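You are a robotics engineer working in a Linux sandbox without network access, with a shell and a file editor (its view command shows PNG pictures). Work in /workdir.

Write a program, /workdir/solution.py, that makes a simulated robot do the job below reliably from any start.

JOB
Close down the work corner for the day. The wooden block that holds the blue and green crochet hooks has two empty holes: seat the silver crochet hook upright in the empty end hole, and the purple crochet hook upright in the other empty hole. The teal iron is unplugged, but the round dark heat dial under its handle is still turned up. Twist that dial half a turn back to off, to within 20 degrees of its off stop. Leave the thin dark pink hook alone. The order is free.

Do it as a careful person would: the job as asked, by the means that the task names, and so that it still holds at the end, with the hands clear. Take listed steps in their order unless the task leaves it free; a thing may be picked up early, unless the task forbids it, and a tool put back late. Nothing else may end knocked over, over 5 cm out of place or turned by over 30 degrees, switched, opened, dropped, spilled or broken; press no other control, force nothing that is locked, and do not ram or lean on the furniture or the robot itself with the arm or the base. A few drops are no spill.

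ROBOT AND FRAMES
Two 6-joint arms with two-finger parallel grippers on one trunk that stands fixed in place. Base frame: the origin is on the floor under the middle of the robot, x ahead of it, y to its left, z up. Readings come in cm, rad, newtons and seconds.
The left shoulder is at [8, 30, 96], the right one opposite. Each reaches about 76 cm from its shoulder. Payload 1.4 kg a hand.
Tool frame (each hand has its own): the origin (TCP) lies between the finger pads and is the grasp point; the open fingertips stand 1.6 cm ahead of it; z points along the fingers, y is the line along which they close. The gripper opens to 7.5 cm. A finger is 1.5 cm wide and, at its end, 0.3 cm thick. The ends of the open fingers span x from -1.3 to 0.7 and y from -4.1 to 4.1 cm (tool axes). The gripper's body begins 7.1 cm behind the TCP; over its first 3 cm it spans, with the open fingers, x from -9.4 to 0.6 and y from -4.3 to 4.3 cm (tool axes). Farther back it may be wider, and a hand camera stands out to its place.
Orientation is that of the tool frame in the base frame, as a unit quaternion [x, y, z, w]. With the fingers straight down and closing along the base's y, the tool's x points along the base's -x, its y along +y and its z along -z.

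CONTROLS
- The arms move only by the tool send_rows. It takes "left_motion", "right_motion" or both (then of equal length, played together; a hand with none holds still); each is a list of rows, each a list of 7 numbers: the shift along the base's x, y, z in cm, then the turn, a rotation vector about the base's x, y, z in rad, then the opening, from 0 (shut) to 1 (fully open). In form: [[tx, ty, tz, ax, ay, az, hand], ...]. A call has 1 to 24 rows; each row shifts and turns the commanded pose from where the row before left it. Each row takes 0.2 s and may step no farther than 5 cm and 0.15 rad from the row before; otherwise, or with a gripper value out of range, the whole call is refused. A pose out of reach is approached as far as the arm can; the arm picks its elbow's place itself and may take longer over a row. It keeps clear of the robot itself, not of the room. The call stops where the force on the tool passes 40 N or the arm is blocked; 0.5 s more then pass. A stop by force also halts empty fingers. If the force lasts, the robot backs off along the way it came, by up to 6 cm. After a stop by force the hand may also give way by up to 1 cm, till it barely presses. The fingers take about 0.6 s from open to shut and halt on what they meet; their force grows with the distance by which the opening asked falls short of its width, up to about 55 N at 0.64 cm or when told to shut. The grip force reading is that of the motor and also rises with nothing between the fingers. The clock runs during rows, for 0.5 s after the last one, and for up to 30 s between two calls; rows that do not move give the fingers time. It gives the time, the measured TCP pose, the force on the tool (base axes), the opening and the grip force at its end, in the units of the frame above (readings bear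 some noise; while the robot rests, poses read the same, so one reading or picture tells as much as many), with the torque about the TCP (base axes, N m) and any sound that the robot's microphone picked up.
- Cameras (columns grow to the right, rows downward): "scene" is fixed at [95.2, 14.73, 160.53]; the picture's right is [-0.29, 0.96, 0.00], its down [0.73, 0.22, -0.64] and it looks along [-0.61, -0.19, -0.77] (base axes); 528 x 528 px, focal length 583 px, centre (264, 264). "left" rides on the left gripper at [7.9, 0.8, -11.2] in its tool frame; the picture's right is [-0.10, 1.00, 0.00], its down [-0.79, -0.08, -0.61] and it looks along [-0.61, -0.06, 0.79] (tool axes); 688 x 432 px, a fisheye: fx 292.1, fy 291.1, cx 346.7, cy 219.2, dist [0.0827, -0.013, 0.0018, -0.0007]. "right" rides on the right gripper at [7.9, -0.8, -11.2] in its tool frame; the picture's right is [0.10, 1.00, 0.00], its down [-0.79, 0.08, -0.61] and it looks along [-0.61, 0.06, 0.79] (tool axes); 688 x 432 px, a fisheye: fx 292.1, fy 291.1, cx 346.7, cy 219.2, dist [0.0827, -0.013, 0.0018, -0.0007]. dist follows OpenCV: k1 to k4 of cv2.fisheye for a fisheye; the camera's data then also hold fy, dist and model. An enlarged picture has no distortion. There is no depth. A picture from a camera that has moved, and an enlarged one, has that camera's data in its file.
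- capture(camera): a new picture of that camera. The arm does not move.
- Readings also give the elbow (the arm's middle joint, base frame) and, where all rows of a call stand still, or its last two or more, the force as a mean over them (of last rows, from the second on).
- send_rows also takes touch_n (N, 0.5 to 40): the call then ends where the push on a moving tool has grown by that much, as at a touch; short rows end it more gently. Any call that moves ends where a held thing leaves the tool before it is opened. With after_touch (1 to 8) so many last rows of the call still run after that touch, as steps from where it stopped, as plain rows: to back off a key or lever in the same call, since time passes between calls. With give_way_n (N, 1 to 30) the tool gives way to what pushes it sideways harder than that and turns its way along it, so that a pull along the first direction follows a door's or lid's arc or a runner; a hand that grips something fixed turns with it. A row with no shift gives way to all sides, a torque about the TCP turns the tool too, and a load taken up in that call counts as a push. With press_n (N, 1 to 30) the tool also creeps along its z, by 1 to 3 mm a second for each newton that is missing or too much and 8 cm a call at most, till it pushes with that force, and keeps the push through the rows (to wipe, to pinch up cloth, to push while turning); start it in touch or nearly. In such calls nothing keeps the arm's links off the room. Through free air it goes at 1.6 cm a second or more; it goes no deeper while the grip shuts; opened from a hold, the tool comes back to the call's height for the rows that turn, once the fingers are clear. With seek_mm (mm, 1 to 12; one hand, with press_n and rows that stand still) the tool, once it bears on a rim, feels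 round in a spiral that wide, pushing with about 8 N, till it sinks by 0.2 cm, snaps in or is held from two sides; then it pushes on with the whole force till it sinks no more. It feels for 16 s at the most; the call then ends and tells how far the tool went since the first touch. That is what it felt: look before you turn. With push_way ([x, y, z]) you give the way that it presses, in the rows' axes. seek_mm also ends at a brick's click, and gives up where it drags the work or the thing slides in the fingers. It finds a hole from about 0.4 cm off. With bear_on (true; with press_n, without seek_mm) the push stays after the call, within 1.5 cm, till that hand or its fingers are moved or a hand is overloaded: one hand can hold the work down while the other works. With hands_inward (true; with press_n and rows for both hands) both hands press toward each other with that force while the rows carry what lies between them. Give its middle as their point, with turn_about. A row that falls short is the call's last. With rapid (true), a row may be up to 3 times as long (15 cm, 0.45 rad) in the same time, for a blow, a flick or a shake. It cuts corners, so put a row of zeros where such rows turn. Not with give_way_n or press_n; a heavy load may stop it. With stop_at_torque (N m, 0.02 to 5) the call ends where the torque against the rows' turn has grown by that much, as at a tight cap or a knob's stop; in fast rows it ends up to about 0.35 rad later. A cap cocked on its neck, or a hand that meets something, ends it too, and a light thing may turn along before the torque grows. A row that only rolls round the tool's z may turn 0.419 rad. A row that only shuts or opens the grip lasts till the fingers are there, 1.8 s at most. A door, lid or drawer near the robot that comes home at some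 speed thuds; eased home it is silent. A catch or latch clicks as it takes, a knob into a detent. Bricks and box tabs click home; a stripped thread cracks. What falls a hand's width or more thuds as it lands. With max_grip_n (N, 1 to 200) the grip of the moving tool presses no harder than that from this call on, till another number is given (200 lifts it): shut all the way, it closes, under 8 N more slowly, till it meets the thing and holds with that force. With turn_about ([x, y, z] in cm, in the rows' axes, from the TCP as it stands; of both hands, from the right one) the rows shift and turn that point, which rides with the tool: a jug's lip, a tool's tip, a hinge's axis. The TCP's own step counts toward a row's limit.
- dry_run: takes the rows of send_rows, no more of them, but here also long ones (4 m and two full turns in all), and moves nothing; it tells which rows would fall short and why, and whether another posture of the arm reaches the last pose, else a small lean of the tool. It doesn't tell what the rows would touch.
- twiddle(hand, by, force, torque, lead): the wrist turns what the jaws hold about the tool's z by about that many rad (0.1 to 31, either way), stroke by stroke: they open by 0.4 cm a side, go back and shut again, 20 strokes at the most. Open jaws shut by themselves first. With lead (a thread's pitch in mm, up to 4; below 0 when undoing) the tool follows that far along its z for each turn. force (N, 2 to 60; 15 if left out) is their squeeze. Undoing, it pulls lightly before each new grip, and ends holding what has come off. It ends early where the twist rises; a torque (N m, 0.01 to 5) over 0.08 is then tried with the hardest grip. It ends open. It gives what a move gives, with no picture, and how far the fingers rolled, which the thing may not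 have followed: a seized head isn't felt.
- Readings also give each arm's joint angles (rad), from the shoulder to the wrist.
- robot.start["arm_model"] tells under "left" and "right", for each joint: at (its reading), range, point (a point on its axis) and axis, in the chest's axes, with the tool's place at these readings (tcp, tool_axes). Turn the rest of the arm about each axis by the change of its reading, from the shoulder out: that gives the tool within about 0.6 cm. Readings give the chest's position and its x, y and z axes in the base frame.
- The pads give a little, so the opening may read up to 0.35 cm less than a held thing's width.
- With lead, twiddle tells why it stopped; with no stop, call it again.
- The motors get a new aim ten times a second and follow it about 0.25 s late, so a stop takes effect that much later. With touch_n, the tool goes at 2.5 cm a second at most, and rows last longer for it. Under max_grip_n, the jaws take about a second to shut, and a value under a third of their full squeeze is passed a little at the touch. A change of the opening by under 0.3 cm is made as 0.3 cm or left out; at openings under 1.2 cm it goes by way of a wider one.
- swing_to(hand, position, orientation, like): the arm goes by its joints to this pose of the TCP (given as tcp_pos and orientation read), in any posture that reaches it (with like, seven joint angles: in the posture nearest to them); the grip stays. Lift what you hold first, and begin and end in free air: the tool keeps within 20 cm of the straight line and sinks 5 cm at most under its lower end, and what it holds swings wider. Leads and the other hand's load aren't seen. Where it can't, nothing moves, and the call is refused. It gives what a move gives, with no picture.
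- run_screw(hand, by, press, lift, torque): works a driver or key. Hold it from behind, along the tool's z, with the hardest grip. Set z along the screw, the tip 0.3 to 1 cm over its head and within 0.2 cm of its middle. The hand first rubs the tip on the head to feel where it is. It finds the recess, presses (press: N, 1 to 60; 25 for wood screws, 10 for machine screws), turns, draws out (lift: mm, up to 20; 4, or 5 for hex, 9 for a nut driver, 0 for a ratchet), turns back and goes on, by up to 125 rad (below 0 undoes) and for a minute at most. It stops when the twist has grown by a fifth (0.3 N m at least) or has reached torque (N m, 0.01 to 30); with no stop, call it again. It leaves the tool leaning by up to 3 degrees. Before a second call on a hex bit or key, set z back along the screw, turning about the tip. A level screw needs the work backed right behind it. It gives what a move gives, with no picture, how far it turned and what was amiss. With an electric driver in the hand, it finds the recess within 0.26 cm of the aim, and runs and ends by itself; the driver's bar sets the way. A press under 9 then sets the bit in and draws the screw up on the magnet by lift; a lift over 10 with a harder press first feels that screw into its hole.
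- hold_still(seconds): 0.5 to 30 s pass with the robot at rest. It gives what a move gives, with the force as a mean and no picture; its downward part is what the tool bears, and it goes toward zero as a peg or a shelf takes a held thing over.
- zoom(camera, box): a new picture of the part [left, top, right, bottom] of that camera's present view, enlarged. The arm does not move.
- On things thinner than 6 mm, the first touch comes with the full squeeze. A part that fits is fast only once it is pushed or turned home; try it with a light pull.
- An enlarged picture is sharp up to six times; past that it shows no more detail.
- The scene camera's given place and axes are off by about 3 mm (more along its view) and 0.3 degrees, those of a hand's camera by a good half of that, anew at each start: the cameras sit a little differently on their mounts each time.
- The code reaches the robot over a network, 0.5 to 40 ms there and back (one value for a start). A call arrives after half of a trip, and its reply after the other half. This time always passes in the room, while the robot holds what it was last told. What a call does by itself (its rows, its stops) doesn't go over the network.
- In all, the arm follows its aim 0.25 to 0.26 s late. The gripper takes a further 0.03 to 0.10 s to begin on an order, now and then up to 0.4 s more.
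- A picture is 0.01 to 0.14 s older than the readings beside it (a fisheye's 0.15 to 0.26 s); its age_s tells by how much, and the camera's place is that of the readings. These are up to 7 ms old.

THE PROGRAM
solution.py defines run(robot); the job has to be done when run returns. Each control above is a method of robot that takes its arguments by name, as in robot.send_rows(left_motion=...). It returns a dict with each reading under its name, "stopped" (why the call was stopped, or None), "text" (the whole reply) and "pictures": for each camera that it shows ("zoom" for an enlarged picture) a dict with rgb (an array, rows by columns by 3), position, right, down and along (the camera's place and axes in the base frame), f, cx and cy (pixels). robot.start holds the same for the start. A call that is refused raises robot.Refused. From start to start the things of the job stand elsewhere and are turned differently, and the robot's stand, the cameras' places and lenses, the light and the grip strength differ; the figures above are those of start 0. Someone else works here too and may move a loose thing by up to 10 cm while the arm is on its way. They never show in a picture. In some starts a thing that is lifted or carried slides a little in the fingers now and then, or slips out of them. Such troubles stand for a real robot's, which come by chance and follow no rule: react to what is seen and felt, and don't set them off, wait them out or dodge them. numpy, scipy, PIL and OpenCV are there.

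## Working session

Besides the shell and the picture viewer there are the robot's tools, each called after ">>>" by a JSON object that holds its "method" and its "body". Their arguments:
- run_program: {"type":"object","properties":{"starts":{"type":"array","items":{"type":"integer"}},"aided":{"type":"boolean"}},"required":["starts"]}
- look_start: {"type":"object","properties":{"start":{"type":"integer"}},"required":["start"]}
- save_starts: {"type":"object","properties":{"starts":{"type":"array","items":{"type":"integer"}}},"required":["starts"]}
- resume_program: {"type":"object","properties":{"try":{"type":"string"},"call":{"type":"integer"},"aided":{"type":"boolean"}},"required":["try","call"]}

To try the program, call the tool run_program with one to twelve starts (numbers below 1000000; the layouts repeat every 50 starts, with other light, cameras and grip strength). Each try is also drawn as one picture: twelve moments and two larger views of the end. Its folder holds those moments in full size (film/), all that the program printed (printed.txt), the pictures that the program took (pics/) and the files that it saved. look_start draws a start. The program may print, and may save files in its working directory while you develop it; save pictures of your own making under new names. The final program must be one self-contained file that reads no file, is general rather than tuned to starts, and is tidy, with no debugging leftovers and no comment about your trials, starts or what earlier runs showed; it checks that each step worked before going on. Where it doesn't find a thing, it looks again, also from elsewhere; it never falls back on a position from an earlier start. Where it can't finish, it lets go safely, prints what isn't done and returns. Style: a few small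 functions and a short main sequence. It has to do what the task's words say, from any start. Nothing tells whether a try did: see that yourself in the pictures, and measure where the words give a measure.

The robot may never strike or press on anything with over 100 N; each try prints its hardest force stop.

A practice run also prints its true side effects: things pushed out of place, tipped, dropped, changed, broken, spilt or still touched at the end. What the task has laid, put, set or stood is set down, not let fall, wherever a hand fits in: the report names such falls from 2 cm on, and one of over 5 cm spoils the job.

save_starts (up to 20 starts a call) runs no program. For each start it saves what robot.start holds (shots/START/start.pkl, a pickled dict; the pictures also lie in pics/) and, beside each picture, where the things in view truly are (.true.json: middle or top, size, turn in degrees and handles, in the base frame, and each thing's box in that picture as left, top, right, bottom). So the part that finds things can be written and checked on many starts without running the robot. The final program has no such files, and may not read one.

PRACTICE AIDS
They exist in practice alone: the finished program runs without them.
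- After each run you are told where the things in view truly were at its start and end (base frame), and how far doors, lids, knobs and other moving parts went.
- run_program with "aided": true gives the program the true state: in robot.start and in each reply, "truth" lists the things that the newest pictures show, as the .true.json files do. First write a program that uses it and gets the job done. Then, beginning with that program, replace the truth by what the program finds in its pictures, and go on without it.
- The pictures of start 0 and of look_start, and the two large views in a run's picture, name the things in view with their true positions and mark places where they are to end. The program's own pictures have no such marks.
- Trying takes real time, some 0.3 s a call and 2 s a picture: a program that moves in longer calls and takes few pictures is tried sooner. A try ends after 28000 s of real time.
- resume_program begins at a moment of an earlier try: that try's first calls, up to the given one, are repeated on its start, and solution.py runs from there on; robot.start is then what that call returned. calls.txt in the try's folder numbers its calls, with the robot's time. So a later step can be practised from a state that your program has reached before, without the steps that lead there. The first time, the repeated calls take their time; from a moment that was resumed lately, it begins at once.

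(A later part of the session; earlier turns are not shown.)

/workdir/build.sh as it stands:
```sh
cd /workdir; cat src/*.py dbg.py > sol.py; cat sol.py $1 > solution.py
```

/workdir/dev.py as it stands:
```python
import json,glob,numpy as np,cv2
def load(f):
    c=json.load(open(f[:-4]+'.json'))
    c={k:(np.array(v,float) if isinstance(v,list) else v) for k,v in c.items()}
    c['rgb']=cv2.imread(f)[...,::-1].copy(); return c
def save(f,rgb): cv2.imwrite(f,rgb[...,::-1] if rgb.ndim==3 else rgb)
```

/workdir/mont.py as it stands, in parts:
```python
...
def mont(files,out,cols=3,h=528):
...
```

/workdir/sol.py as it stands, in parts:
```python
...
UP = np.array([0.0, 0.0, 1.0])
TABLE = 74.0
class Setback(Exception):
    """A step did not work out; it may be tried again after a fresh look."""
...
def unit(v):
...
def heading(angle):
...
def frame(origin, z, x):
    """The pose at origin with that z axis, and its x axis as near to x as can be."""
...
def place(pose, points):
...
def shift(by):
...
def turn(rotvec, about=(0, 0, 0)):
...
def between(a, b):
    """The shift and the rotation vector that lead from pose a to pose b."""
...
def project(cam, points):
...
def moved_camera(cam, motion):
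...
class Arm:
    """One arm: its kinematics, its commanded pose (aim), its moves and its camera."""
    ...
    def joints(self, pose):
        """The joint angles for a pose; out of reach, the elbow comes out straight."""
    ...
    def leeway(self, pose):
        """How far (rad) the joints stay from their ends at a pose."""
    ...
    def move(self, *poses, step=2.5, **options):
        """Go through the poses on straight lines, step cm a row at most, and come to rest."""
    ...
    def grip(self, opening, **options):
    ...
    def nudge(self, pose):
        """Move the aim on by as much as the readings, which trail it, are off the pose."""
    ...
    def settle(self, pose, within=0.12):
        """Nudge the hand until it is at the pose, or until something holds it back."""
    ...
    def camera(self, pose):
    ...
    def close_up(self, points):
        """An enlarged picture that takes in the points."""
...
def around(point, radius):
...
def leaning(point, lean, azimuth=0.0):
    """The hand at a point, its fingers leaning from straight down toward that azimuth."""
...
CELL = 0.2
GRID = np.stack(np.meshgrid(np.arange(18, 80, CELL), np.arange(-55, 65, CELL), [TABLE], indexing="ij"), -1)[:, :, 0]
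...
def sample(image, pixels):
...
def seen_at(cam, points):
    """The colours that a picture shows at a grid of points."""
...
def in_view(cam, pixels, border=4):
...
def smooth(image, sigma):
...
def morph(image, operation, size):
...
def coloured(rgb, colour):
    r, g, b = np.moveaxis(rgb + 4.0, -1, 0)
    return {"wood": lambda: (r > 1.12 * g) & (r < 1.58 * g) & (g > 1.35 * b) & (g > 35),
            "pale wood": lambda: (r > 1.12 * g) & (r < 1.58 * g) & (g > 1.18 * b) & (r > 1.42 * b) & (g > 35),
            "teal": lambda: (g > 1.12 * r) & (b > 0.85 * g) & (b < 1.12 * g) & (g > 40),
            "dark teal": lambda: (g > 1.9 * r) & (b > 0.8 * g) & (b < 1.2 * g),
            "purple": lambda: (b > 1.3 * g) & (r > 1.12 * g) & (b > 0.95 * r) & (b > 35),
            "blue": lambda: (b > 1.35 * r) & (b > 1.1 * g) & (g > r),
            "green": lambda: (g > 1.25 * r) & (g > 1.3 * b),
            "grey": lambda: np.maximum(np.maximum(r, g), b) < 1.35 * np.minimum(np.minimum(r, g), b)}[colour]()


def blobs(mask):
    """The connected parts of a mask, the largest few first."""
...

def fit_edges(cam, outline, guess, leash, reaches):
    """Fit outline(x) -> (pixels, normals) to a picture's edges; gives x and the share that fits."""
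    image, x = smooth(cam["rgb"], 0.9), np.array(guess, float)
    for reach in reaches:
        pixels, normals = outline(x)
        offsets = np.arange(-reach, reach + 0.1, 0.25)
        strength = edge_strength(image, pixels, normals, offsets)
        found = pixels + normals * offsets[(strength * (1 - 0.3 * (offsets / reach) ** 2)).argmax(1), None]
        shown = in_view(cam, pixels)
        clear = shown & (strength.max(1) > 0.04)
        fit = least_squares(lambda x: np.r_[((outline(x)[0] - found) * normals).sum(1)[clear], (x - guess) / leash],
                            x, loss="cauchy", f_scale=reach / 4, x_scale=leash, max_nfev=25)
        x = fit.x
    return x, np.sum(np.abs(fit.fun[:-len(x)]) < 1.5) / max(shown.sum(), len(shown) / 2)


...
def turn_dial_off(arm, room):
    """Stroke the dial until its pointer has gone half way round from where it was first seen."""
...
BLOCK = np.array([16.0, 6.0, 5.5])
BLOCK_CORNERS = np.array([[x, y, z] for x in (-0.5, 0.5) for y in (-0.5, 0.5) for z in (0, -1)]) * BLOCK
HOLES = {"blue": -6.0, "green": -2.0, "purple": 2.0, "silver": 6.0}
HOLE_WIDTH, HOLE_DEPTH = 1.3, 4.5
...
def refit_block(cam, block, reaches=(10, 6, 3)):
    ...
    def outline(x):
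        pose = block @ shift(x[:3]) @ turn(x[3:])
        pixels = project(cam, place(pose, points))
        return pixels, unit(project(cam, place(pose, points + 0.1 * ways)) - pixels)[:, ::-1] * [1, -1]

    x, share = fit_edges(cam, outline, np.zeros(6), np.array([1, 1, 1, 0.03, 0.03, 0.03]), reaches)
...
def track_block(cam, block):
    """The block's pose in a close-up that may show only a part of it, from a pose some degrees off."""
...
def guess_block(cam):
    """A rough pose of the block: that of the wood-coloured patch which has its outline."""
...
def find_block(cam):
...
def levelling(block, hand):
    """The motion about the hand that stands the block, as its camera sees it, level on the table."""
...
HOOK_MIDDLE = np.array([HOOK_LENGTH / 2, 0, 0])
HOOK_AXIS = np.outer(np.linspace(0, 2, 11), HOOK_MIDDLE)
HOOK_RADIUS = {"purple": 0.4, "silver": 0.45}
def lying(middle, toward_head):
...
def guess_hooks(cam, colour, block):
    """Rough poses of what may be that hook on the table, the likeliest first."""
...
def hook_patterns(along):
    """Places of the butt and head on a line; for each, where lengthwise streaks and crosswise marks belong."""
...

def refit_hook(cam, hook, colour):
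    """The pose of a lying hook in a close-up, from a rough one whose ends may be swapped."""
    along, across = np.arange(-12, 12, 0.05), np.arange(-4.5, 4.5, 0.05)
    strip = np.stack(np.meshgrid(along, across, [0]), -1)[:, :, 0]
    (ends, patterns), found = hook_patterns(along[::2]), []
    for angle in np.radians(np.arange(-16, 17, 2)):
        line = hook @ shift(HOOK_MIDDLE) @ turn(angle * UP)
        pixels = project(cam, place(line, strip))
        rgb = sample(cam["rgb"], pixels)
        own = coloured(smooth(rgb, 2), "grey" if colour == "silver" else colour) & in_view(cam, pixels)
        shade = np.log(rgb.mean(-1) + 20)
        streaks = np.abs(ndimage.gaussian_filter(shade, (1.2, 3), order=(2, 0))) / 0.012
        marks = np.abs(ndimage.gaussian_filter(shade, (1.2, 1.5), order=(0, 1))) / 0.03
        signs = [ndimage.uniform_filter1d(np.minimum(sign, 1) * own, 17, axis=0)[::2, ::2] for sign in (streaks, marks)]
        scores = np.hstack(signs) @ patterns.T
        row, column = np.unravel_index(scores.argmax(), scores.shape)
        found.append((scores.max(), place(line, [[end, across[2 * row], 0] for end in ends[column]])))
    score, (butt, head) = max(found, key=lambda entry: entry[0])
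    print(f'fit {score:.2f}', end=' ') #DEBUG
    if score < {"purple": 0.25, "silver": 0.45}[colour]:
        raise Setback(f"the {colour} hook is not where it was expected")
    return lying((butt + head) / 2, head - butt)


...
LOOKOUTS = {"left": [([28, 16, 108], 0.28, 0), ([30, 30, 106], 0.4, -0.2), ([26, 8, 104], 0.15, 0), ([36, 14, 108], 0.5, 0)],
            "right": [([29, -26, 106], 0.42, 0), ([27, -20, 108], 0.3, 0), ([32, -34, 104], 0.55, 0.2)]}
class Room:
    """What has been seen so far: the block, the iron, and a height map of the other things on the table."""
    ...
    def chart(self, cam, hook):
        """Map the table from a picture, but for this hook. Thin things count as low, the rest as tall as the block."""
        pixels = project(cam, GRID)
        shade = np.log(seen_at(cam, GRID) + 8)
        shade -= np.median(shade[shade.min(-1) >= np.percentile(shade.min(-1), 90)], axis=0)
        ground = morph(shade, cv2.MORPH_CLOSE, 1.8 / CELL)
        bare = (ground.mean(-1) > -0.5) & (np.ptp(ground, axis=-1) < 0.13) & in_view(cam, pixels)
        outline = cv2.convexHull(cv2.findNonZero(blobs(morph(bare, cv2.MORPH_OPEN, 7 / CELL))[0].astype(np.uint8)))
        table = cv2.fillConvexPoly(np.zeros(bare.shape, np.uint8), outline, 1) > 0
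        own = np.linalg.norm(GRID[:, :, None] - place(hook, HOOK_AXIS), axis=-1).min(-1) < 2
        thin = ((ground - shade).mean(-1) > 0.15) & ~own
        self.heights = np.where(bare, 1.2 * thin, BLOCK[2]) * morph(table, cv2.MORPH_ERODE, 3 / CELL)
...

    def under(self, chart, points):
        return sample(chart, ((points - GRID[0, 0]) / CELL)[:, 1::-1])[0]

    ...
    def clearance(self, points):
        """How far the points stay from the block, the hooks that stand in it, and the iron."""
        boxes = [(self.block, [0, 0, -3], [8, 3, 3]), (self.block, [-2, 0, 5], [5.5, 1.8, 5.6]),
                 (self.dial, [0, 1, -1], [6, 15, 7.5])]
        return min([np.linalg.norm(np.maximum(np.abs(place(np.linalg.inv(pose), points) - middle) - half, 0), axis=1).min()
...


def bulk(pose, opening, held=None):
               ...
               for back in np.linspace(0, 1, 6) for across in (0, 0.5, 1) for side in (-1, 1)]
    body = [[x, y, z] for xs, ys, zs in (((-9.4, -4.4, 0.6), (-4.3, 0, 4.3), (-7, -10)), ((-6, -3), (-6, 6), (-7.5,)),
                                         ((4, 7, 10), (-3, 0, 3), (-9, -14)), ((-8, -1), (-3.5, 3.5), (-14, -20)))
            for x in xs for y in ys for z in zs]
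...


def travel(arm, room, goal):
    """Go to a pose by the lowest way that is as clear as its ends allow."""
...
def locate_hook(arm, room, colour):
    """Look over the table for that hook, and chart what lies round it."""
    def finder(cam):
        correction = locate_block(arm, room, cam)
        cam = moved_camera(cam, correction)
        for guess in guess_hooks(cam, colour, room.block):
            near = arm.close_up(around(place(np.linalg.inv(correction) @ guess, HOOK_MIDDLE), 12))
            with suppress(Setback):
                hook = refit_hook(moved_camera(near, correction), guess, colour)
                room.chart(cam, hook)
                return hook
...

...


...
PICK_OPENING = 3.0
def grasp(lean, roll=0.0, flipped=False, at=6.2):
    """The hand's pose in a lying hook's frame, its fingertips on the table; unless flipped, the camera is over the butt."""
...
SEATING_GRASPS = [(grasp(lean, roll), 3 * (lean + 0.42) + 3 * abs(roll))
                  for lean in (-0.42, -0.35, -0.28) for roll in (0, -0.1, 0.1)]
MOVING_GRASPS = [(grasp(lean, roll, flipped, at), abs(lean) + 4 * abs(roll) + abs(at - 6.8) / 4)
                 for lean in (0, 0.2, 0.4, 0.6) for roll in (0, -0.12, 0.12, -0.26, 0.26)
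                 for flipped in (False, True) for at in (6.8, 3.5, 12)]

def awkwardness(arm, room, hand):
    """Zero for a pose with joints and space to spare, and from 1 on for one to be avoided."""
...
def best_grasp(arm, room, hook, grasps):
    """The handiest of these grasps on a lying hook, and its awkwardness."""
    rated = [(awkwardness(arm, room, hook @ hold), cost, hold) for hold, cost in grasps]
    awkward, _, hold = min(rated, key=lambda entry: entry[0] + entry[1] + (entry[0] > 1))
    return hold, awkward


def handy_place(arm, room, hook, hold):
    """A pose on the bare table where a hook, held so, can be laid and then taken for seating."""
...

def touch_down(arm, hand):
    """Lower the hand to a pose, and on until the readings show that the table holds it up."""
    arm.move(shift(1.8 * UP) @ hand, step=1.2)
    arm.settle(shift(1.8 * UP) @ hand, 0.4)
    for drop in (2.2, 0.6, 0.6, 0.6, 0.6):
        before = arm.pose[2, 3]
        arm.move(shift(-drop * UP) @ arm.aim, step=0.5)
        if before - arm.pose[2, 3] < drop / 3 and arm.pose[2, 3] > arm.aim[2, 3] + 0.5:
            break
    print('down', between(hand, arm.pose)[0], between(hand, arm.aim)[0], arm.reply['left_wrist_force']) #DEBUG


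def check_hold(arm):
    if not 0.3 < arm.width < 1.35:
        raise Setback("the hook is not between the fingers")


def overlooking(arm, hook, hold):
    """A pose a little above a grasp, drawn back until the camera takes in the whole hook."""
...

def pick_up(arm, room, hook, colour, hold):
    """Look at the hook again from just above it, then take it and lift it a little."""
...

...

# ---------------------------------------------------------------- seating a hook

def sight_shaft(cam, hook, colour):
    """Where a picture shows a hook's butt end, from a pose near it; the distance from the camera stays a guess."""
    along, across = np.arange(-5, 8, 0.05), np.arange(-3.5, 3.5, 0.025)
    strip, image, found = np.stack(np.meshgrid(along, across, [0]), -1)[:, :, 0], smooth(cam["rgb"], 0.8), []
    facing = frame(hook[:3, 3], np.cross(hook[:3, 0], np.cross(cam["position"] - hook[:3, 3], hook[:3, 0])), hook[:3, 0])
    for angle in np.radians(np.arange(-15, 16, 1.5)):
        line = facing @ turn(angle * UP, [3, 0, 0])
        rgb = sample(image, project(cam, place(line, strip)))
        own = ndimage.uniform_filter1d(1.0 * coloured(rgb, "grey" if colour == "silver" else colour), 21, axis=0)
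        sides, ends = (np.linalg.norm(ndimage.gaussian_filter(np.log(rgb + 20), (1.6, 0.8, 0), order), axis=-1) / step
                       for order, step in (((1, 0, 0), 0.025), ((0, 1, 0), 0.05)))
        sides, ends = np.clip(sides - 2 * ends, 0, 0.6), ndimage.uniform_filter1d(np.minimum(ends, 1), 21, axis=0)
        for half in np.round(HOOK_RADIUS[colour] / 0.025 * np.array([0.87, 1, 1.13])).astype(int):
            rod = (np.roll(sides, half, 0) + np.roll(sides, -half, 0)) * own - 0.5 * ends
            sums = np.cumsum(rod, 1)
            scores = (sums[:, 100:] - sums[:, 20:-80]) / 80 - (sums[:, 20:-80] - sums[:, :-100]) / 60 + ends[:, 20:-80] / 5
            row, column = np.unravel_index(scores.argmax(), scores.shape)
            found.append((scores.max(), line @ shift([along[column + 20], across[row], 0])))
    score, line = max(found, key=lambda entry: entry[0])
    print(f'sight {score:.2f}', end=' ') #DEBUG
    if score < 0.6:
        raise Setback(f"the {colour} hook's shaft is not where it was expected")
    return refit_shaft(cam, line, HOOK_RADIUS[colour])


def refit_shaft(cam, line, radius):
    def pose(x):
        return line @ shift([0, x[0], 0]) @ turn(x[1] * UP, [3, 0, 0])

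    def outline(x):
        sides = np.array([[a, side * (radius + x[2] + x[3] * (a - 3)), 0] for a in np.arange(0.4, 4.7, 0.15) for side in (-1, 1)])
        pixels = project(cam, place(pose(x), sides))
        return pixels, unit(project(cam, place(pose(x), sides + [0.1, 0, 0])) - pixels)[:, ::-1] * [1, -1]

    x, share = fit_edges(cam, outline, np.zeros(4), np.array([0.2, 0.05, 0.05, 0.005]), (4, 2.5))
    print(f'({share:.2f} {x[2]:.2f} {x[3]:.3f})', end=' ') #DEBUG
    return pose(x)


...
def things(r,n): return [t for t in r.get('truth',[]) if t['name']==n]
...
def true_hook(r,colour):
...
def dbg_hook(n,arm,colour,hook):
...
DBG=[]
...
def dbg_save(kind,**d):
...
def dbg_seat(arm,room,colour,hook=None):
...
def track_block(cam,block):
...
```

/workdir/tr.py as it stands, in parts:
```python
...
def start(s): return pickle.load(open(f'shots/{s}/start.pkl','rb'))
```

View /workdir/my/a.png

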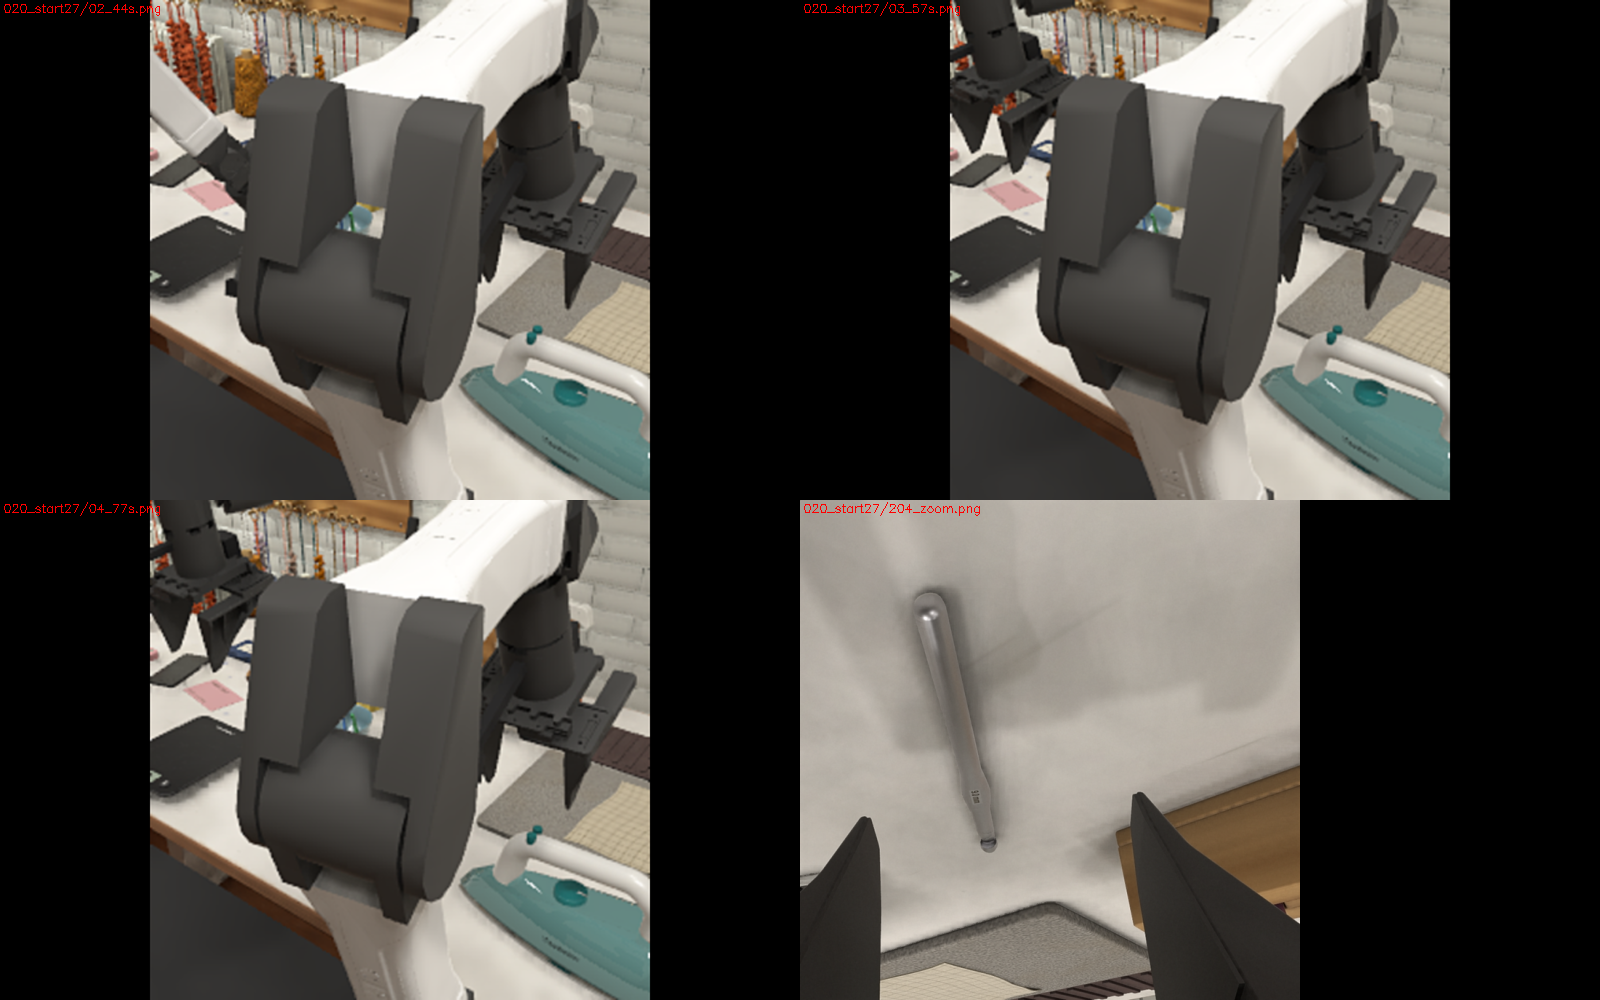

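```bash
cd /workdir && python3 - <<'EOF'
p='src/7_room.py'; s=open(p).read()
a=s.index('        outline = cv2.convexHull'); b=s.index('    def under')
s=s[:a]+'''        edge = np.percentile(GRID[blobs(morph(bare, cv2.MORPH_OPEN, 7 / CELL))[0], 0], 0.5)
        own = np.linalg.norm(GRID[:, :, None] - place(hook, HOOK_AXIS), axis=-1).min(-1) < 2
        thin = ((ground - shade).mean(-1) > 0.15) & ~own
        self.heights = np.where(bare, 1.2 * thin, BLOCK[2]) * (GRID[..., 0] > edge + 2.5)
        self.elbow_room = ndimage.distance_transform_edt((GRID[..., 0] > edge) & bare & ~thin) * CELL

'''+s[b:]
s=s.replace('''((-6, -3), (-6, 6), (-7.5,)),
                                         ((4, 7''','''
                                         ((-8, -4.5, -1), (-4.5 - opening / 2, 4.5 + opening / 2), (-7,)),
                                         ((4, 7''').replace("(-7, -10)), \n","(-7, -10)),\n")
open(p,'w').write(s)
EOF
sh build.sh; cat > t12.py <<'EOF'
from sol import *
from dev import load
import glob,sys
from mont import mont
ims=[]
for f in ['runs/020_start27/pics/'+x for x in sorted(__import__('os').listdir('runs/020_start27/pics')) if x.endswith('left.png')][2:4]+sorted(glob.glob('runs/020_start16/pics/*left.png'))[1:2]:
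    cam=load(f); 
    try: seen=find_block(cam)
    except Setback as e: print(e); seen=guess_block(cam)
    c=levelling(seen,shift(cam['position'])); cam=moved_camera(cam,c); room=Room(); room.block=c@seen
    h=guess_hooks(cam,'purple',room.block)[0]; room.chart(cam,h)
    im=seen_at(cam,GRID).astype(np.uint8)[...,::-1].copy()
    for lv,col in ((0.5,(0,255,0)),(3,(0,0,255))): cv2.drawContours(im,cv2.findContours((room.heights>lv).astype(np.uint8),1,1)[0],-1,col,1)
    ims.append(im[::-1,:150:-1].copy())
mont(ims,'my/a.png',3,360)
EOF
python3 t12.py
```

```text
block 0.95 the blue and green hooks are not in view
purple [0.5, 0.49, 0.16] block 0.91 the blue and green hooks are not in view
purple [0.66] block 0.98 the blue and green hooks are not in view
purple [0.67] 
```

View /workdir/my/a.png

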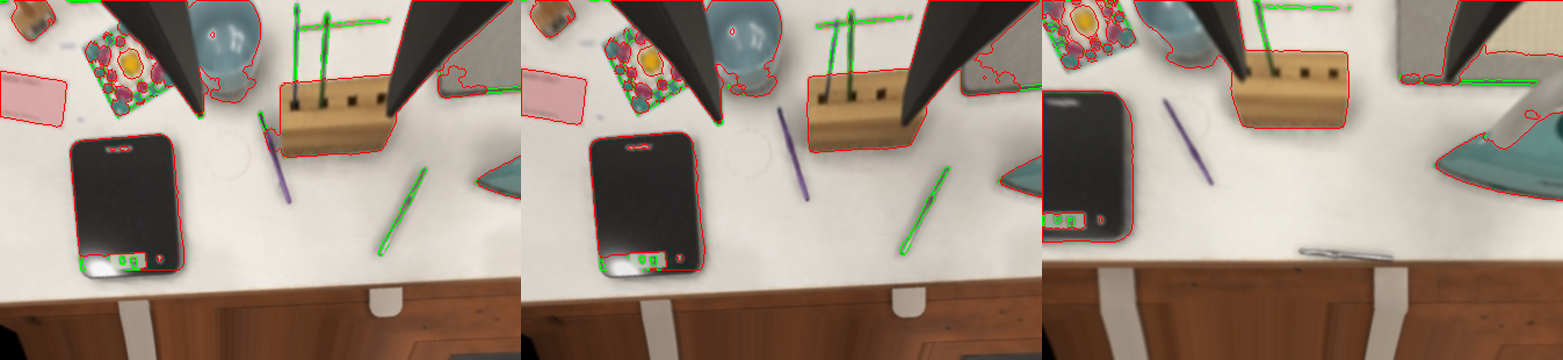

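```bash
cd /workdir && cat > t13.py <<'EOF'
from sol import *
class R: start=pickle.load(open('shots/0/start.pkl','rb'))
L=Arm(R,'left')
def cover(P):
    c=L.camera(P); e=c['position']
    def hit(d): return e+d*(74-e[2])/d[2]
    return hit(c['along']*np.cos(.72)-c['down']*np.sin(.72))[0],[hit(place(P,[.7,s*3.9,1.6])-e)[:2] for s in (1,-1)]
if __name__=='__main__':
  for l in LOOKOUTS['left']: print(l,cover(leaning(*l)),L.leeway(leaning(*l)))
  for z in (108,112,116,120,124):
    best=None
    for x in range(12,34,2):
        for y in (16,20):
          for lean in np.arange(0.1,0.7,0.04):
            P=leaning([x,y,z],lean); n,f=cover(P)
            if n<24 and L.leeway(P)>0.08 and (best is None or f[0][0]>best[0]): best=(f[0][0],x,y,z,round(lean,2),n,f,L.joints(P))
    print(best)
  h=lying([39.1,-1,74.45],heading(np.radians(-29)))
  for lean in (0,.2,.4,.6): print(lean,L.joints(shift(4*UP)@h@grasp(lean)))
EOF
python3 t13.py | sed 's/np.float64//g; s/array//g'
```

```text
([28, 16, 108], 0.28, 0) ((26.93953210540646), [([59.67, 29.31]), ([59.67, -2.6 ])]) 0.026963465537910514
([30, 30, 106], 0.4, -0.2) ((32.532636204376274), [([70.1 , 36.15]), ([63.41,  3.17])]) 0.24952229184421837
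([26, 8, 104], 0.15, 0) ((20.223214762591258), [([47.06, 19.28]), ([47.06, -7.42])]) 0.05069163744604599
([36, 14, 108], 0.5, 0) ((42.66075634302837), [([86.36, 30.28]), ([86.36, -9.23])]) 0.266355735061941
None
None
None
None
None
0 [-0.74  0.99  1.1   1.06  0.   -0.23]
0.2 [-0.76  0.77  1.47  0.7   0.05 -0.25]
0.4 [-0.78  0.62  1.78  0.36  0.11 -0.25]
0.6 [-0.8   0.51  2.04  0.01  0.17 -0.25]
```

```bash
cd /workdir && sed -i 's/n<24 and L.leeway(P)>0.08/n<26.5 and L.leeway(P)>0.04/; s/for z in (108,112,116,120,124)/for z in (104,108,110,112,116)/; s/range(12,34,2)/range(14,34)/; s/0.7,0.04/0.7,0.02/; s/for y in (16,20)/for y in (14,18)/' t13.py && python3 t13.py | sed 's/np.float64//g; s/array//g' | sed -n 5,9p
```

```text
((81.35324301360495), 16, 14, 104, (0.66), (26.284114964051387), [([81.35, 32.6 ]), ([ 81.35, -12.85])], ([-1.37, -0.43,  1.95,  1.47,  0.65, -1.32]))
((67.1215370243726), 21, 14, 108, (0.46), (26.195063456758454), [([67.12, 29.56]), ([67.12, -8.11])], ([-0.95, -0.28,  1.66,  1.48,  0.37, -0.9 ]))
None
None
None
```

```bash
cd /workdir && python3 - <<'EOF'
p='src/7_room.py'; s=open(p).read()
s=s.replace("(self.dial, [0, 1, -1], [6, 15, 7.5])]","(self.dial, [0, 0, -4.5], [6, 15.5, 4]), (self.dial, [0, 0, 3], [2.5, 12.5, 3.7])]")
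open(p,'w').write(s)
p='src/8_pick.py'; s=open(p).read()
s=s.replace("for at in (6.8, 3.5, 12)]","for at in (6.8, 4.4, 2, 12)]")
open(p,'w').write(s)
EOF
sh build.sh; ls shots | tr '\n' ' '; cat > t14.py <<'EOF'
from sol import *
import json,glob,sys,time
from multiprocessing import Pool
class R: start=pickle.load(open('shots/0/start.pkl','rb'))
L=Arm(R,'left')
def scene(s):
    T=[]
    for f in glob.glob(f'shots/{s}/pics/*.true.json'):
        j=json.load(open(f)); T+=j if isinstance(j,list) else j.get('things',j.get('truth'))
    return {'truth':T}
def make(s):
    r=scene(s); b=np.array(things(r,'hook stand')[0]['centre']); room=Room()
    room.block=frame([*b[:2],79.5],UP,heading(-np.pi/2)); room.dial=shift([b[0]-9,b[1]-37.5,82.4])
    P=GRID[...,:2]-b[:2]; box=lambda c,h:(np.abs(P-c)<h).all(-1)
    solid=box([0,0],[3,8])|box([-10,34],[11,8.5])|box([-9,-36],[5.7,14])|box([17,-34.5],[13,18])|(np.linalg.norm(P-[11,16],axis=-1)<5.8)|(np.linalg.norm(P-[13,32],axis=-1)<7)
    edge=P[...,0]>-24.5
    room.heights=5.5*solid; room.elbow_room=ndimage.distance_transform_edt(edge&~solid)*CELL
    return r,room
def one(a):
    s,k=a; rng=np.random.default_rng(s*100+k)
    try: r,room=make(s)
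    except Exception: return
    c=('purple','silver')[k%2]; t=true_hook(r,c)
    if not t: return
    for _ in range(99):
        h=lying(np.array(t['centre'])+(k>1)*rng.uniform(5,10)*heading(rng.uniform(0,6.3)),heading(np.radians(t['yaw'])))
        if k<2 or room.under(room.elbow_room,place(h,HOOK_AXIS)).min()>0.8: break
    hold,awk=best_grasp(L,room,h,SEATING_GRASPS)
    if awk<=1: return (s,k,c,'direct',awk,0,0,0,h)
    hold,awk=best_grasp(L,room,h,MOVING_GRASPS)
    try: laid=handy_place(L,room,h,hold); a2=max(best_grasp(L,room,laid,SEATING_GRASPS)[1],awkwardness(L,room,laid@hold))
    except Setback: a2=99
    return (s,k,c,'move',awk,-hold[2,0],abs(hold[2,1]),a2,h)
if __name__=='__main__':
    import os
    res=[x for x in Pool(os.cpu_count()).map(one,[(int(s),k) for s in os.listdir('shots') for k in range(10)]) if x]
    for name,sel in (('orig',[x for x in res if x[1]<2]),('moved',[x for x in res if x[1]>=2])):
        print(name,len(sel),'direct',sum(x[3]=='direct' for x in sel),'lean>.5',sum(x[5]>.5 for x in sel),'roll>.2',sum(x[6]>.2 for x in sel),'awk>1',sum(x[4]>1 for x in sel),'>3',sum(x[4]>3 for x in sel),'inf',sum(x[4]>99 for x in sel),'place>1',sum(x[7]>1 for x in sel))
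    for x in res:
        if x[4]>2 or x[7]>1: print(*x[:3],np.array(x[4:8]),place(x[8],HOOK_MIDDLE)[:2],round(np.degrees(np.arctan2(x[8][1,0],x[8][0,0]))),make(x[0])[1].block[:2,3])
EOF
nproc; time python3 t14.py
```

```text
0 1 10 11 12 13 14 15 16 17 18 19 2 20 21 22 23 24 25 26 27 28 29 3 30 31 32 33 34 4 5 6 7 8 9 2
orig 70 direct 22 lean>.5 3 roll>.2 2 awk>1 0 >3 0 inf 0 place>1 0
moved 280 direct 72 lean>.5 41 roll>.2 34 awk>1 9 >3 3 inf 0 place>1 0
3 6 purple [6.05 0.2  0.   0.  ] [54.21 44.01] 1 [62. 20.]
22 4 purple [4.04 0.55 0.26 0.05] [54.96 29.52] -162 [57. 20.]
12 4 purple [ 6.03 -0.    0.    0.  ] [47.52 44.35] 1 [52. 20.]
real	2m19.041s
user	4m26.940s
sys	0m5.292s
```

```bash
cd /workdir && python3 - <<'EOF'
p='src/6_hooks.py'; s=open(p).read()
a=s.index('def refit_hook')
s9=open('src/9_seat.py').read()
s=s[:a]+'''def strip(cam, line, along, across):
    """The pixels of a grid in the x-y plane of a pose."""
    return project(cam, place(line, np.stack(np.meshgrid(along, across, [0]), -1)[:, :, 0]))


def hook_texture(cam, line, colour, along, across):
    """The lengthwise streaks and the crosswise marks of that hook's colour on a strip round a line."""
    pixels = strip(cam, line, along, across)
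    rgb = sample(cam["rgb"], pixels)
    own = coloured(smooth(rgb, 2), colour) & in_view(cam, pixels)
    shade = np.log(rgb.mean(-1) + 20)
    streaks = np.abs(ndimage.gaussian_filter(shade, (1.2, 3), order=(2, 0))) / 0.012
    marks = np.abs(ndimage.gaussian_filter(shade, (1.2, 1.5), order=(0, 1))) / 0.03
    return [ndimage.uniform_filter1d(np.minimum(sign, 1) * own, 17, axis=0)[::2, ::2] for sign in (streaks, marks)]


def refit_hook(cam, hook, colour, least_score):
    """The pose of a lying hook in a close-up, from a rough one whose ends may be swapped."""
    along, across = np.arange(-12, 12, 0.05), np.arange(-4.5, 4.5, 0.05)
    (ends, patterns), found = hook_patterns(along[::2]), []
    for angle in np.radians(np.arange(-16, 17, 2)):
        line = hook @ shift(HOOK_MIDDLE) @ turn(angle * UP)
        scores = np.hstack(hook_texture(cam, line, colour, along, across)) @ patterns.T
        row, column = np.unravel_index(scores.argmax(), scores.shape)
        found.append((scores.max(), place(line, [[end, across[2 * row], 0] for end in ends[column]])))
    score, (butt, head) = max(found, key=lambda entry: entry[0])
    print(f'fit {score:.2f}', end=' ') #DEBUG
    if score < least_score:
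        raise Setback(f"the {colour} hook is not where it was expected")
    return lying((butt + head) / 2, head - butt)


# ---------------------------------------------------------------- sighting an upright hook

def upright(block, colour, height=0.0, back=0.0):
    """A hook standing with its butt that high over its hole, and that far back toward the robot."""
    ahead = block[:3, :3] @ heading(np.sign(block[0, 1]) * np.pi / 2 - 0.2)
    return frame(place(block, [HOLES[colour], 0, height]) - back * ahead, -ahead, block[:3, 2])


def guess_shaft(cam, hook, colour, reach):
    """The best match for a hook's butt end within reach of a pose, at the same distance from the camera, and its score."""
    along, across = np.arange(-1 - reach, 4 + reach, 0.05), np.arange(-0.6 - reach, 0.6 + reach, 0.025)
    butt, axis, image, found = hook[:3, 3], hook[:3, 0], smooth(cam["rgb"], 0.8), []
    for angle in np.radians(np.arange(-15, 16, 1.5)):
        line = frame(butt, np.cross(axis, np.cross(cam["position"] - butt, axis)), axis) @ turn(angle * UP, [3, 0, 0])
        rgb = sample(image, strip(cam, line, along, across))
        own = ndimage.uniform_filter1d(1.0 * coloured(rgb, colour), 21, axis=0)
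        sides, ends = (np.linalg.norm(ndimage.gaussian_filter(np.log(rgb + 20), (1.6, 0.8, 0), order), axis=-1) / step
                       for order, step in (((1, 0, 0), 0.025), ((0, 1, 0), 0.05)))
        sides, ends = np.clip(sides - 2 * ends, 0, 0.6), ndimage.uniform_filter1d(np.minimum(ends, 1), 21, axis=0)
        for half in np.round(HOOK_RADIUS[colour] / 0.025 * np.array([0.85, 0.97, 1.1])).astype(int):
            sums = np.cumsum((np.roll(sides, half, 0) + np.roll(sides, -half, 0)) * own - ends / 2, 1)
            scores = (sums[:, 100:] - sums[:, 20:-80]) / 80 - (sums[:, 20:-80] - sums[:, :-100]) / 60 + ends[:, 20:-80] / 5
            row, column = np.unravel_index(scores.argmax(), scores.shape)
            found.append((line @ shift([along[column + 20], across[row], 0]), scores.max()))
    print(f'sight {max(f[1] for f in found):.2f}', end=' ') #DEBUG
    return max(found, key=lambda entry: entry[1])


def find_shaft(cam, hook, colour, reach):
    def pose(x):
        return line @ shift([0, x[0], 0]) @ turn(x[1] * UP, [3, 0, 0])

    def outline(x):
        sides = np.array([[a, side * (x[2] + x[3] * (a - 3)), 0] for a in np.arange(0.4, 4.7, 0.15) for side in (-1, 1)])
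        return drawn(cam, pose(x), sides, heading(0))

    line, score = guess_shaft(cam, hook, colour, reach)
    if score < 0.6:
        raise Setback(f"the {colour} hook's shaft is not where it was expected")
    return pose(fit_edges(cam, outline, [0, 0, HOOK_RADIUS[colour], 0], np.array([0.2, 0.05, 0.05, 0.005]), (4, 2.5))[0])


def triangulate(cams, hook, colour, with_butt):
    """A hook's pose from two views of its shaft. Close to the wood, which it mirrors, its butt cannot be made out."""
    lines = [find_shaft(cam, hook, colour, 3 if with_butt else 1.5) for cam in cams]
    rays = [unit(line[:3, 3] - cam["position"]) for line, cam in zip(lines, cams)]
    normals = [unit(np.cross(ray, line[:3, 0])) for ray, line in zip(rays, lines)]
    axis = unit(np.cross(*normals) * np.linalg.det([*normals, hook[:3, 0]]))
    planes = [*zip(normals, lines), (np.cross(rays[1], normals[1]), lines[1]) if with_butt else (axis, hook)]
    butt = np.linalg.solve([normal for normal, _ in planes], [normal @ pose[:3, 3] for normal, pose in planes])
    DBG[:] = lines #DEBUG
    return frame(butt, np.cross(axis, hook[:3, 1]), axis)


def stands(cam, block, colour):
    """Whether a picture shows that hook rising from its hole."""
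    return guess_shaft(cam, upright(block, colour), colour, 0.5)[1] > 0.6


'''
open(p,'w').write(s)

p='src/3_pictures.py'; s=open(p).read()
s=s.replace('"grey": lambda','"silver": lambda')
s=s.replace('''def fit_edges(''','''def drawn(cam, pose, points, ways):
    """The pixels of points on the edges of a thing, and the normals there of these edges, which run those ways."""
    pixels = project(cam, place(pose, points))
    return pixels, unit(project(cam, place(pose, points + 0.1 * ways)) - pixels)[:, ::-1] * [1, -1]


def fit_edges(''')
open(p,'w').write(s)

p='src/5_block.py'; s=open(p).read()
s=s.replace('''        pose = block @ shift(x[:3]) @ turn(x[3:])
        pixels = project(cam, place(pose, points))
        return pixels, unit(project(cam, place(pose, points + 0.1 * ways)) - pixels)[:, ::-1] * [1, -1]
''','''        return drawn(cam, block @ shift(x[:3]) @ turn(x[3:]), points, ways)
''')
open(p,'w').write(s)

p='src/7_room.py'; s=open(p).read()
s=s.replace('''    """Look over the table for that hook, and chart what lies round it."""''','''    """Look over the table for that hook and chart what lies round it; gives None if it stands in its hole."""''')
s=s.replace('''        cam = moved_camera(cam, correction)
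        for guess''','''        if stands(moved_camera(arm.latest, correction), room.block, colour):
            return None
        cam = moved_camera(cam, correction)
        for guess''')
s=s.replace("guess, colour)\n                room.chart","guess, colour, 0.28 if colour == \"purple\" else 0.45)\n                room.chart")
open(p,'w').write(s)

p='src/8_pick.py'; s=open(p).read()
a=s.index('def touch_down'); b=s.index('def check_hold')
s=s[:a]+'''def touch_down(arm, hand):
    """Lower the hand to a pose, and on until the readings show that the table holds it up; then ease off."""
    arm.move(shift(2.2 * UP) @ hand, step=1.2)
    arm.settle(shift(2.2 * UP) @ hand, 0.4)
    sag = arm.aim[2, 3] - arm.pose[2, 3]
    for drop in (1.6, 0.6, 0.6, 0.6, 0.6, 0.6, 0.6):
        before = arm.pose[2, 3]
        arm.move(shift(-drop * UP) @ arm.aim, step=0.5)
        if before - arm.pose[2, 3] < drop / 3 and arm.pose[2, 3] + sag > arm.aim[2, 3] + 0.5:
            break
    print('down', round(sag, 2), between(hand, arm.pose)[0], between(hand, arm.aim)[0], arm.reply['left_wrist_force']) #DEBUG
    arm.move(shift((arm.pose[2, 3] + sag - 0.35 - arm.aim[2, 3]) * UP) @ arm.aim)


'''+s[b:]
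a=s.index('def pick_up')
s=s[:a]+'''def between_fingers(arm, hook, colour):
    tips = place(arm.pose, [0, 0, 1.3])
    line = frame(tips, UP, hook[:3, 0])
    streaks, _ = hook_texture(arm.close_up(around(tips, 6)), line, colour, np.arange(-1.5, 1.5, 0.05), np.arange(-1, 1, 0.05))
    print(f'between {streaks.mean(1).max():.2f}', end=' ') #DEBUG
    dbg_save('low', colour=colour, hook=hook, cam=arm.latest, pose=arm.pose, truth=arm.reply.get('truth')) #DEBUG
    return streaks.mean(1).max() > 0.2


def pick_up(arm, room, hook, colour, hold):
    """Look at the hook again from just above it and from the table, then take it and lift it a little."""
    arm.opening = arm.WIDEST
    travel(arm, room, overlooking(arm, hook, hold))
    dbg_hook('above', arm, colour, hook) #DEBUG
    seen = refit_hook(arm.close_up(around(place(hook, HOOK_MIDDLE), 10)), hook, colour, 0.2)
    dbg_hook('seen', arm, colour, seen) #DEBUG
    # The more the hand leans, the flatter its view, and the less that tells of the place lengthwise.
    seen = seen @ shift(heading(0) * max(-hold[2, 0], 0) * (between(seen, hook)[0] @ seen[:3, 0]))
    way, twist = between(hook @ hold, seen @ hold)
    if np.linalg.norm(way) > 3.5 or np.linalg.norm(twist) > 0.26:
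        raise Setback(f"the {colour} hook has moved")
    arm.opening = PICK_OPENING
    arm.move(shift(5 * UP) @ seen @ hold)
    touch_down(arm, seen @ hold)
    if not between_fingers(arm, seen, colour):
        raise Setback(f"the {colour} hook has moved")
    arm.opening = 0.0
    arm.move(shift(-abs(hold[2, 1]) * UP) @ arm.aim, max_grip_n=10)
    arm.grip(0, max_grip_n=200)
    arm.held = np.linalg.inv(hold)
    arm.move(shift(4 * UP) @ seen @ hold, step=1)
    dbg_hook('lifted', arm, colour, arm.pose @ arm.held) #DEBUG
    check_hold(arm)


def lay_down(arm, room):
    """Lay the held hook where it is easily taken for seating."""
    hold = np.linalg.inv(arm.held)
    hand = handy_place(arm, room, arm.aim @ arm.held, hold) @ hold
    travel(arm, room, shift(4 * UP) @ hand)
    check_hold(arm)
    touch_down(arm, hand)
    arm.grip(PICK_OPENING)
    arm.held = None
    arm.move(shift(6 * UP) @ arm.aim, step=1.2)


'''
s=s.replace('''    awkward, _, hold = min(rated''','''    awkward, _, hold = min(rated''')
open(p,'w').write(s)

open('src/9_seat.py','w').write('''# ---------------------------------------------------------------- seating a hook

def watching(watcher, room, colour):
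    """The pose from which the other hand sees the hole from the side."""
    hole = upright(room.block, colour)[:3, 3]
    poses = [leaning(hole - distance * heading(azimuth) + 19 * UP, 0.92, azimuth)
             for distance in (21, 18) for azimuth in np.radians([68, 58, 48])]
    return min(poses, key=lambda pose: awkwardness(watcher, room, pose))


def measure_hook(arm, watcher, room, colour, with_butt=True):
    """Where both hands' cameras, set right by the block, see the held hook; notes how it lies in the fingers."""
    check_hold(arm)
    shaft = place(np.linalg.inv(arm.block) @ arm.pose @ arm.held, np.vstack([around(p, 2) for p in HOOK_AXIS[:5]]))
    for each in (arm, watcher):
        each.block = track_block(each.close_up(place(each.block, [*shaft, *1.3 * BLOCK_CORNERS])), each.block)
    cams = [arm.latest, moved_camera(watcher.latest, arm.block @ np.linalg.inv(watcher.block))]
    seen = triangulate(cams, arm.pose @ arm.held, colour, with_butt)
    arm.held = np.linalg.inv(arm.pose) @ seen
    hook = room.block @ np.linalg.inv(arm.block) @ seen
    dbg_seat(arm, room, colour, hook) #DEBUG
    if not 4.8 < place(np.linalg.inv(arm.held), [0, 0, 1.6])[0] < 9 or not -0.7 < arm.held[2, 0] < -0.18:
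        raise Setback(f"the {colour} hook has slid too far in the fingers")
    return hook


def line_up(arm, watcher, room, colour):
    """Bring the hook to stand just over its hole; gives its height over the block."""
    hook = measure_hook(arm, watcher, room, colour)
    for height, within in ((2.6, 0.5), (0.8, 0.1)):
        goal = upright(room.block, colour, height)
        for _ in range(5):
            way, twist = between(hook, goal)
            if np.abs(way * [1, 1, 0.3]).max() < within and np.linalg.norm(twist[:2]) < 0.04:
                break
            arm.settle(shift(way) @ turn(twist, (arm.pose @ arm.held)[:3, 3]) @ arm.pose, within)
            hook = measure_hook(arm, watcher, room, colour, with_butt=height > 2)
    return hook[2, 3] - room.block[2, 3]


def sink(arm, depth):
    """Lower the hand straight down in small steps, until something holds it up; gives how far it went."""
    start, first_aim, sunk = arm.pose, arm.aim, 0.0
    while sunk < depth - 0.15 and first_aim[2, 3] - arm.aim[2, 3] < sunk + 1.4:
        arm.nudge(shift(-(sunk + 0.35) * UP) @ start)
        sunk = start[2, 3] - arm.pose[2, 3]
    print('sunk', round(sunk, 2), 'of', round(depth, 2), round(first_aim[2, 3] - arm.aim[2, 3], 2)) #DEBUG
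    return sunk


def insert(arm, watcher, room, colour):
    for _ in range(4):
        height, above = line_up(arm, watcher, room, colour), arm.aim
        if sink(arm, height + HOLE_DEPTH - 0.3) > height + HOLE_DEPTH - 1.4:
            dbg_seat(arm, room, colour) #DEBUG
            arm.grip(2.4)
            arm.held = None
            arm.move(arm.aim @ shift([0, 0, -4]), step=1)
            return
        arm.move(shift(2 * UP) @ above, step=1)
    raise Setback(f"the {colour} hook does not go into its hole")


def seat(arm, watcher, room, colour):
    """Stand the held hook up in front of the block, and put it into its hole while the other hand watches."""
    in_front = upright(room.block, colour, 3.5, 11) @ np.linalg.inv(arm.held)
    travel(arm, room, in_front)
    travel(watcher, room, watching(watcher, room, colour))
    arm.block = watcher.block = room.block
    try:
        insert(arm, watcher, room, colour)
    finally:
        travel(watcher, room, leaning(*LOOKOUTS[watcher.side][0]))
        arm.move(shift((in_front[2, 3] - arm.aim[2, 3]) * UP) @ arm.aim, in_front)


# ---------------------------------------------------------------- the job

def put_away(arm, watcher, room, colour):
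    """Go on until a fresh look shows that hook in its hole. One that lies awkwardly is first laid anew."""
    for _ in range(4):
        hook = locate_hook(arm, room, colour)
        if hook is None:
            return
        hold, awkward = best_grasp(arm, room, hook, SEATING_GRASPS)
        print('awk', awkward) #DEBUG
        if awkward < 1:
            pick_up(arm, room, hook, colour, hold)
            seat(arm, watcher, room, colour)
            continue
        hold, awkward = best_grasp(arm, room, hook, MOVING_GRASPS)
        print('move', awkward, hold[:3, 2], hold[0, 3]) #DEBUG
        if awkward == np.inf:
            raise Setback(f"the {colour} hook is out of reach")
        pick_up(arm, room, hook, colour, hold)
        lay_down(arm, room)
    raise Setback(f"the {colour} hook is still on the table")


def stand_back(arm, room):
    """Lay down what the hand holds, and take the hand to its lookout."""
    with suppress(Setback):
        if arm.held is not None:
            check_hold(arm)
            lay_down(arm, room)
    if arm.width < 0.3:
        arm.held = None
    with suppress(Setback):
        arm.move(shift(max(TABLE + 7 - arm.aim[2, 3], 0) * UP) @ arm.aim, step=1.2)
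    with suppress(Setback):
        travel(arm, room, leaning(*LOOKOUTS[arm.side][0]))


def persist(what, step, arm, room):
    """Try a step until it works; says so if it doesn't."""
    for _ in range(7):
        try:
            return step()
        except (Setback, arm.robot.Refused) as setback:
            print(f"{what}: {setback}")
        finally:
            stand_back(arm, room)
    print(f"NOT DONE: {what}")


def run(robot):
    left, right, room = Arm(robot, "left"), Arm(robot, "right"), Room()
    for arm in (left, right):
        arm.move(shift([-2, 0, 10]) @ arm.aim)
    persist("turning the dial off", lambda: turn_dial_off(right, room), right, room)
    for colour in ("purple", "silver"):
        persist(f"seating the {colour} hook", lambda: put_away(left, right, room, colour), left, room)
    print(' ' * 3000) #DEBUG
''')
EOF
sh build.sh; python3 -c "import solution"; cat > lg.sh <<'EOF'
sh pr.sh $1 $2 | sed 's/sight /s/g; s/block /b/g' | tr -s ' ' | grep -v '^above\|^lay'
EOF
python3 - <<'EOF'
from sol import *
import glob
for f in sorted(glob.glob('runs/020*/d*_low.pkl')):
    d=pickle.load(open(f,'rb')); tips=place(d['pose'],[0,0,1.3])
    print([round(float(hook_texture(d['cam'],frame(tips,UP,d['hook'][:3,0]),c,np.arange(-1.5,1.5,.05),np.arange(-1,1,.05))[0].mean(1).max()),2) for c in ('purple','silver')],d['colour'])
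EOF
```

```text
[0.73, 0.66] purple
[0.73, 0.67] purple
[0.0, 0.49] silver
[0.0, 0.95] silver
[0.0, 0.31] purple
[0.49, 0.63] purple
[0.29, 0.54] purple
[0.81, 0.97] purple
[0.74, 0.76] purple
```

```bash
cd /workdir && python3 - <<'EOF'
from sol import *
import glob
from mont import mont
ims=[]
for f in sorted(glob.glob('runs/020*/d*_low.pkl')):
    d=pickle.load(open(f,'rb')); tips=place(d['pose'],[0,0,1.3]); line=frame(tips,UP,d['pose'][:3,0])
    print([round(float(hook_texture(d['cam'],line,d['colour'] if i!=9 else 'silver',np.arange(a,b,.05),np.arange(-w,w,.05))[0].mean(1).max()),2) for i,a,b,w in ((0,-1.5,1.5,.7),(0,0,1.5,1),(0,.5,1.5,1),(0,0,1.5,.8),(9,0,1.5,.8))],d['colour'])
    ims.append(sample(d['cam']['rgb'],strip(d['cam'],line,np.arange(-3,3,.025),np.arange(-2,2,.025))).astype(np.uint8)[...,::-1])
mont(ims,'my/a.png',5,160)
EOF
```

```text
[0.89, 0.7, 0.75, 0.7, 0.73] purple
[0.73, 0.69, 0.7, 0.69, 0.63] purple
[0.65, 0.43, 0.43, 0.69, 0.69] silver
[0.96, 0.97, 0.96, 0.97, 0.97] silver
[0.0, 0.0, 0.0, 0.0, 0.3] purple
[0.54, 0.4, 0.51, 0.58, 0.61] purple
[0.5, 0.29, 0.34, 0.47, 0.47] purple
[0.79, 0.79, 0.77, 0.79, 0.84] purple
[0.77, 0.77, 0.76, 0.77, 0.75] purple
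```

View /workdir/my/a.png

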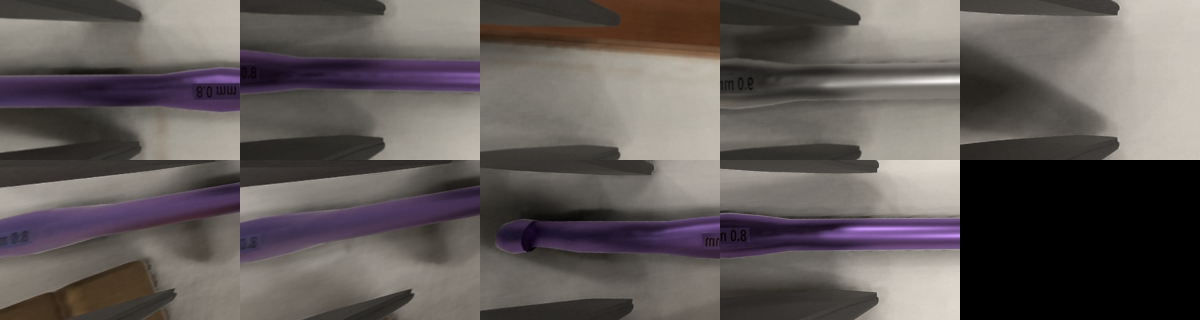

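```bash
cd /workdir && python3 - <<'EOF'
p='src/8_pick.py'; s=open(p).read()
a=s.index('def between_fingers'); b=s.index('def pick_up')
s=s[:a]+'''def between_fingers(arm, hook, colour):
    """Whether a close-up shows the hook's colour and its two edges between the fingertips."""
    tips = place(arm.pose, [0, 0, 1.3])
    cam = arm.close_up(around(tips, 6))
    pixels = strip(cam, frame(tips, UP, hook[:3, 0]), np.arange(-0.8, 0.8, 0.025), np.arange(-1.2, 1.2, 0.05))
    profile = sample(cam["rgb"], pixels).mean(1)
    steps = np.log((profile[4:, 1] + 20) / (profile[:-4, 1] + 20))
    print(f'between {min(steps.max(), -steps.min()):.2f}', coloured(profile, colour).sum(), end=' ') #DEBUG
    dbg_save('low', colour=colour, hook=hook, cam=arm.latest, pose=arm.pose, truth=arm.reply.get('truth')) #DEBUG
    return coloured(profile, colour).sum() > 4 and min(steps.max(), -steps.min()) > 0.12


'''+s[b:]
open(p,'w').write(s)
EOF
sh build.sh; python3 - <<'EOF'
import sol
from sol import *
import glob
sol.dbg_save=lambda *a,**k:0
for f in sorted(glob.glob('runs/020*/d*_low.pkl')):
    d=pickle.load(open(f,'rb'))
    class A: pose=d['pose']; latest=0; close_up=lambda p:d['cam']
    print(between_fingers(A,d['hook'],d['colour']))
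EOF
```

```text
between 0.74 15 Traceback (most recent call last):
  File "<stdin>", line 8, in <module>
  File "/workdir/sol.py", line 861, in between_fingers
    dbg_save('low', colour=colour, hook=hook, cam=arm.latest, pose=arm.pose, truth=arm.reply.get('truth')) #DEBUG
                                                                                   ^^^^^^^^^
AttributeError: type object 'A' has no attribute 'reply'
```

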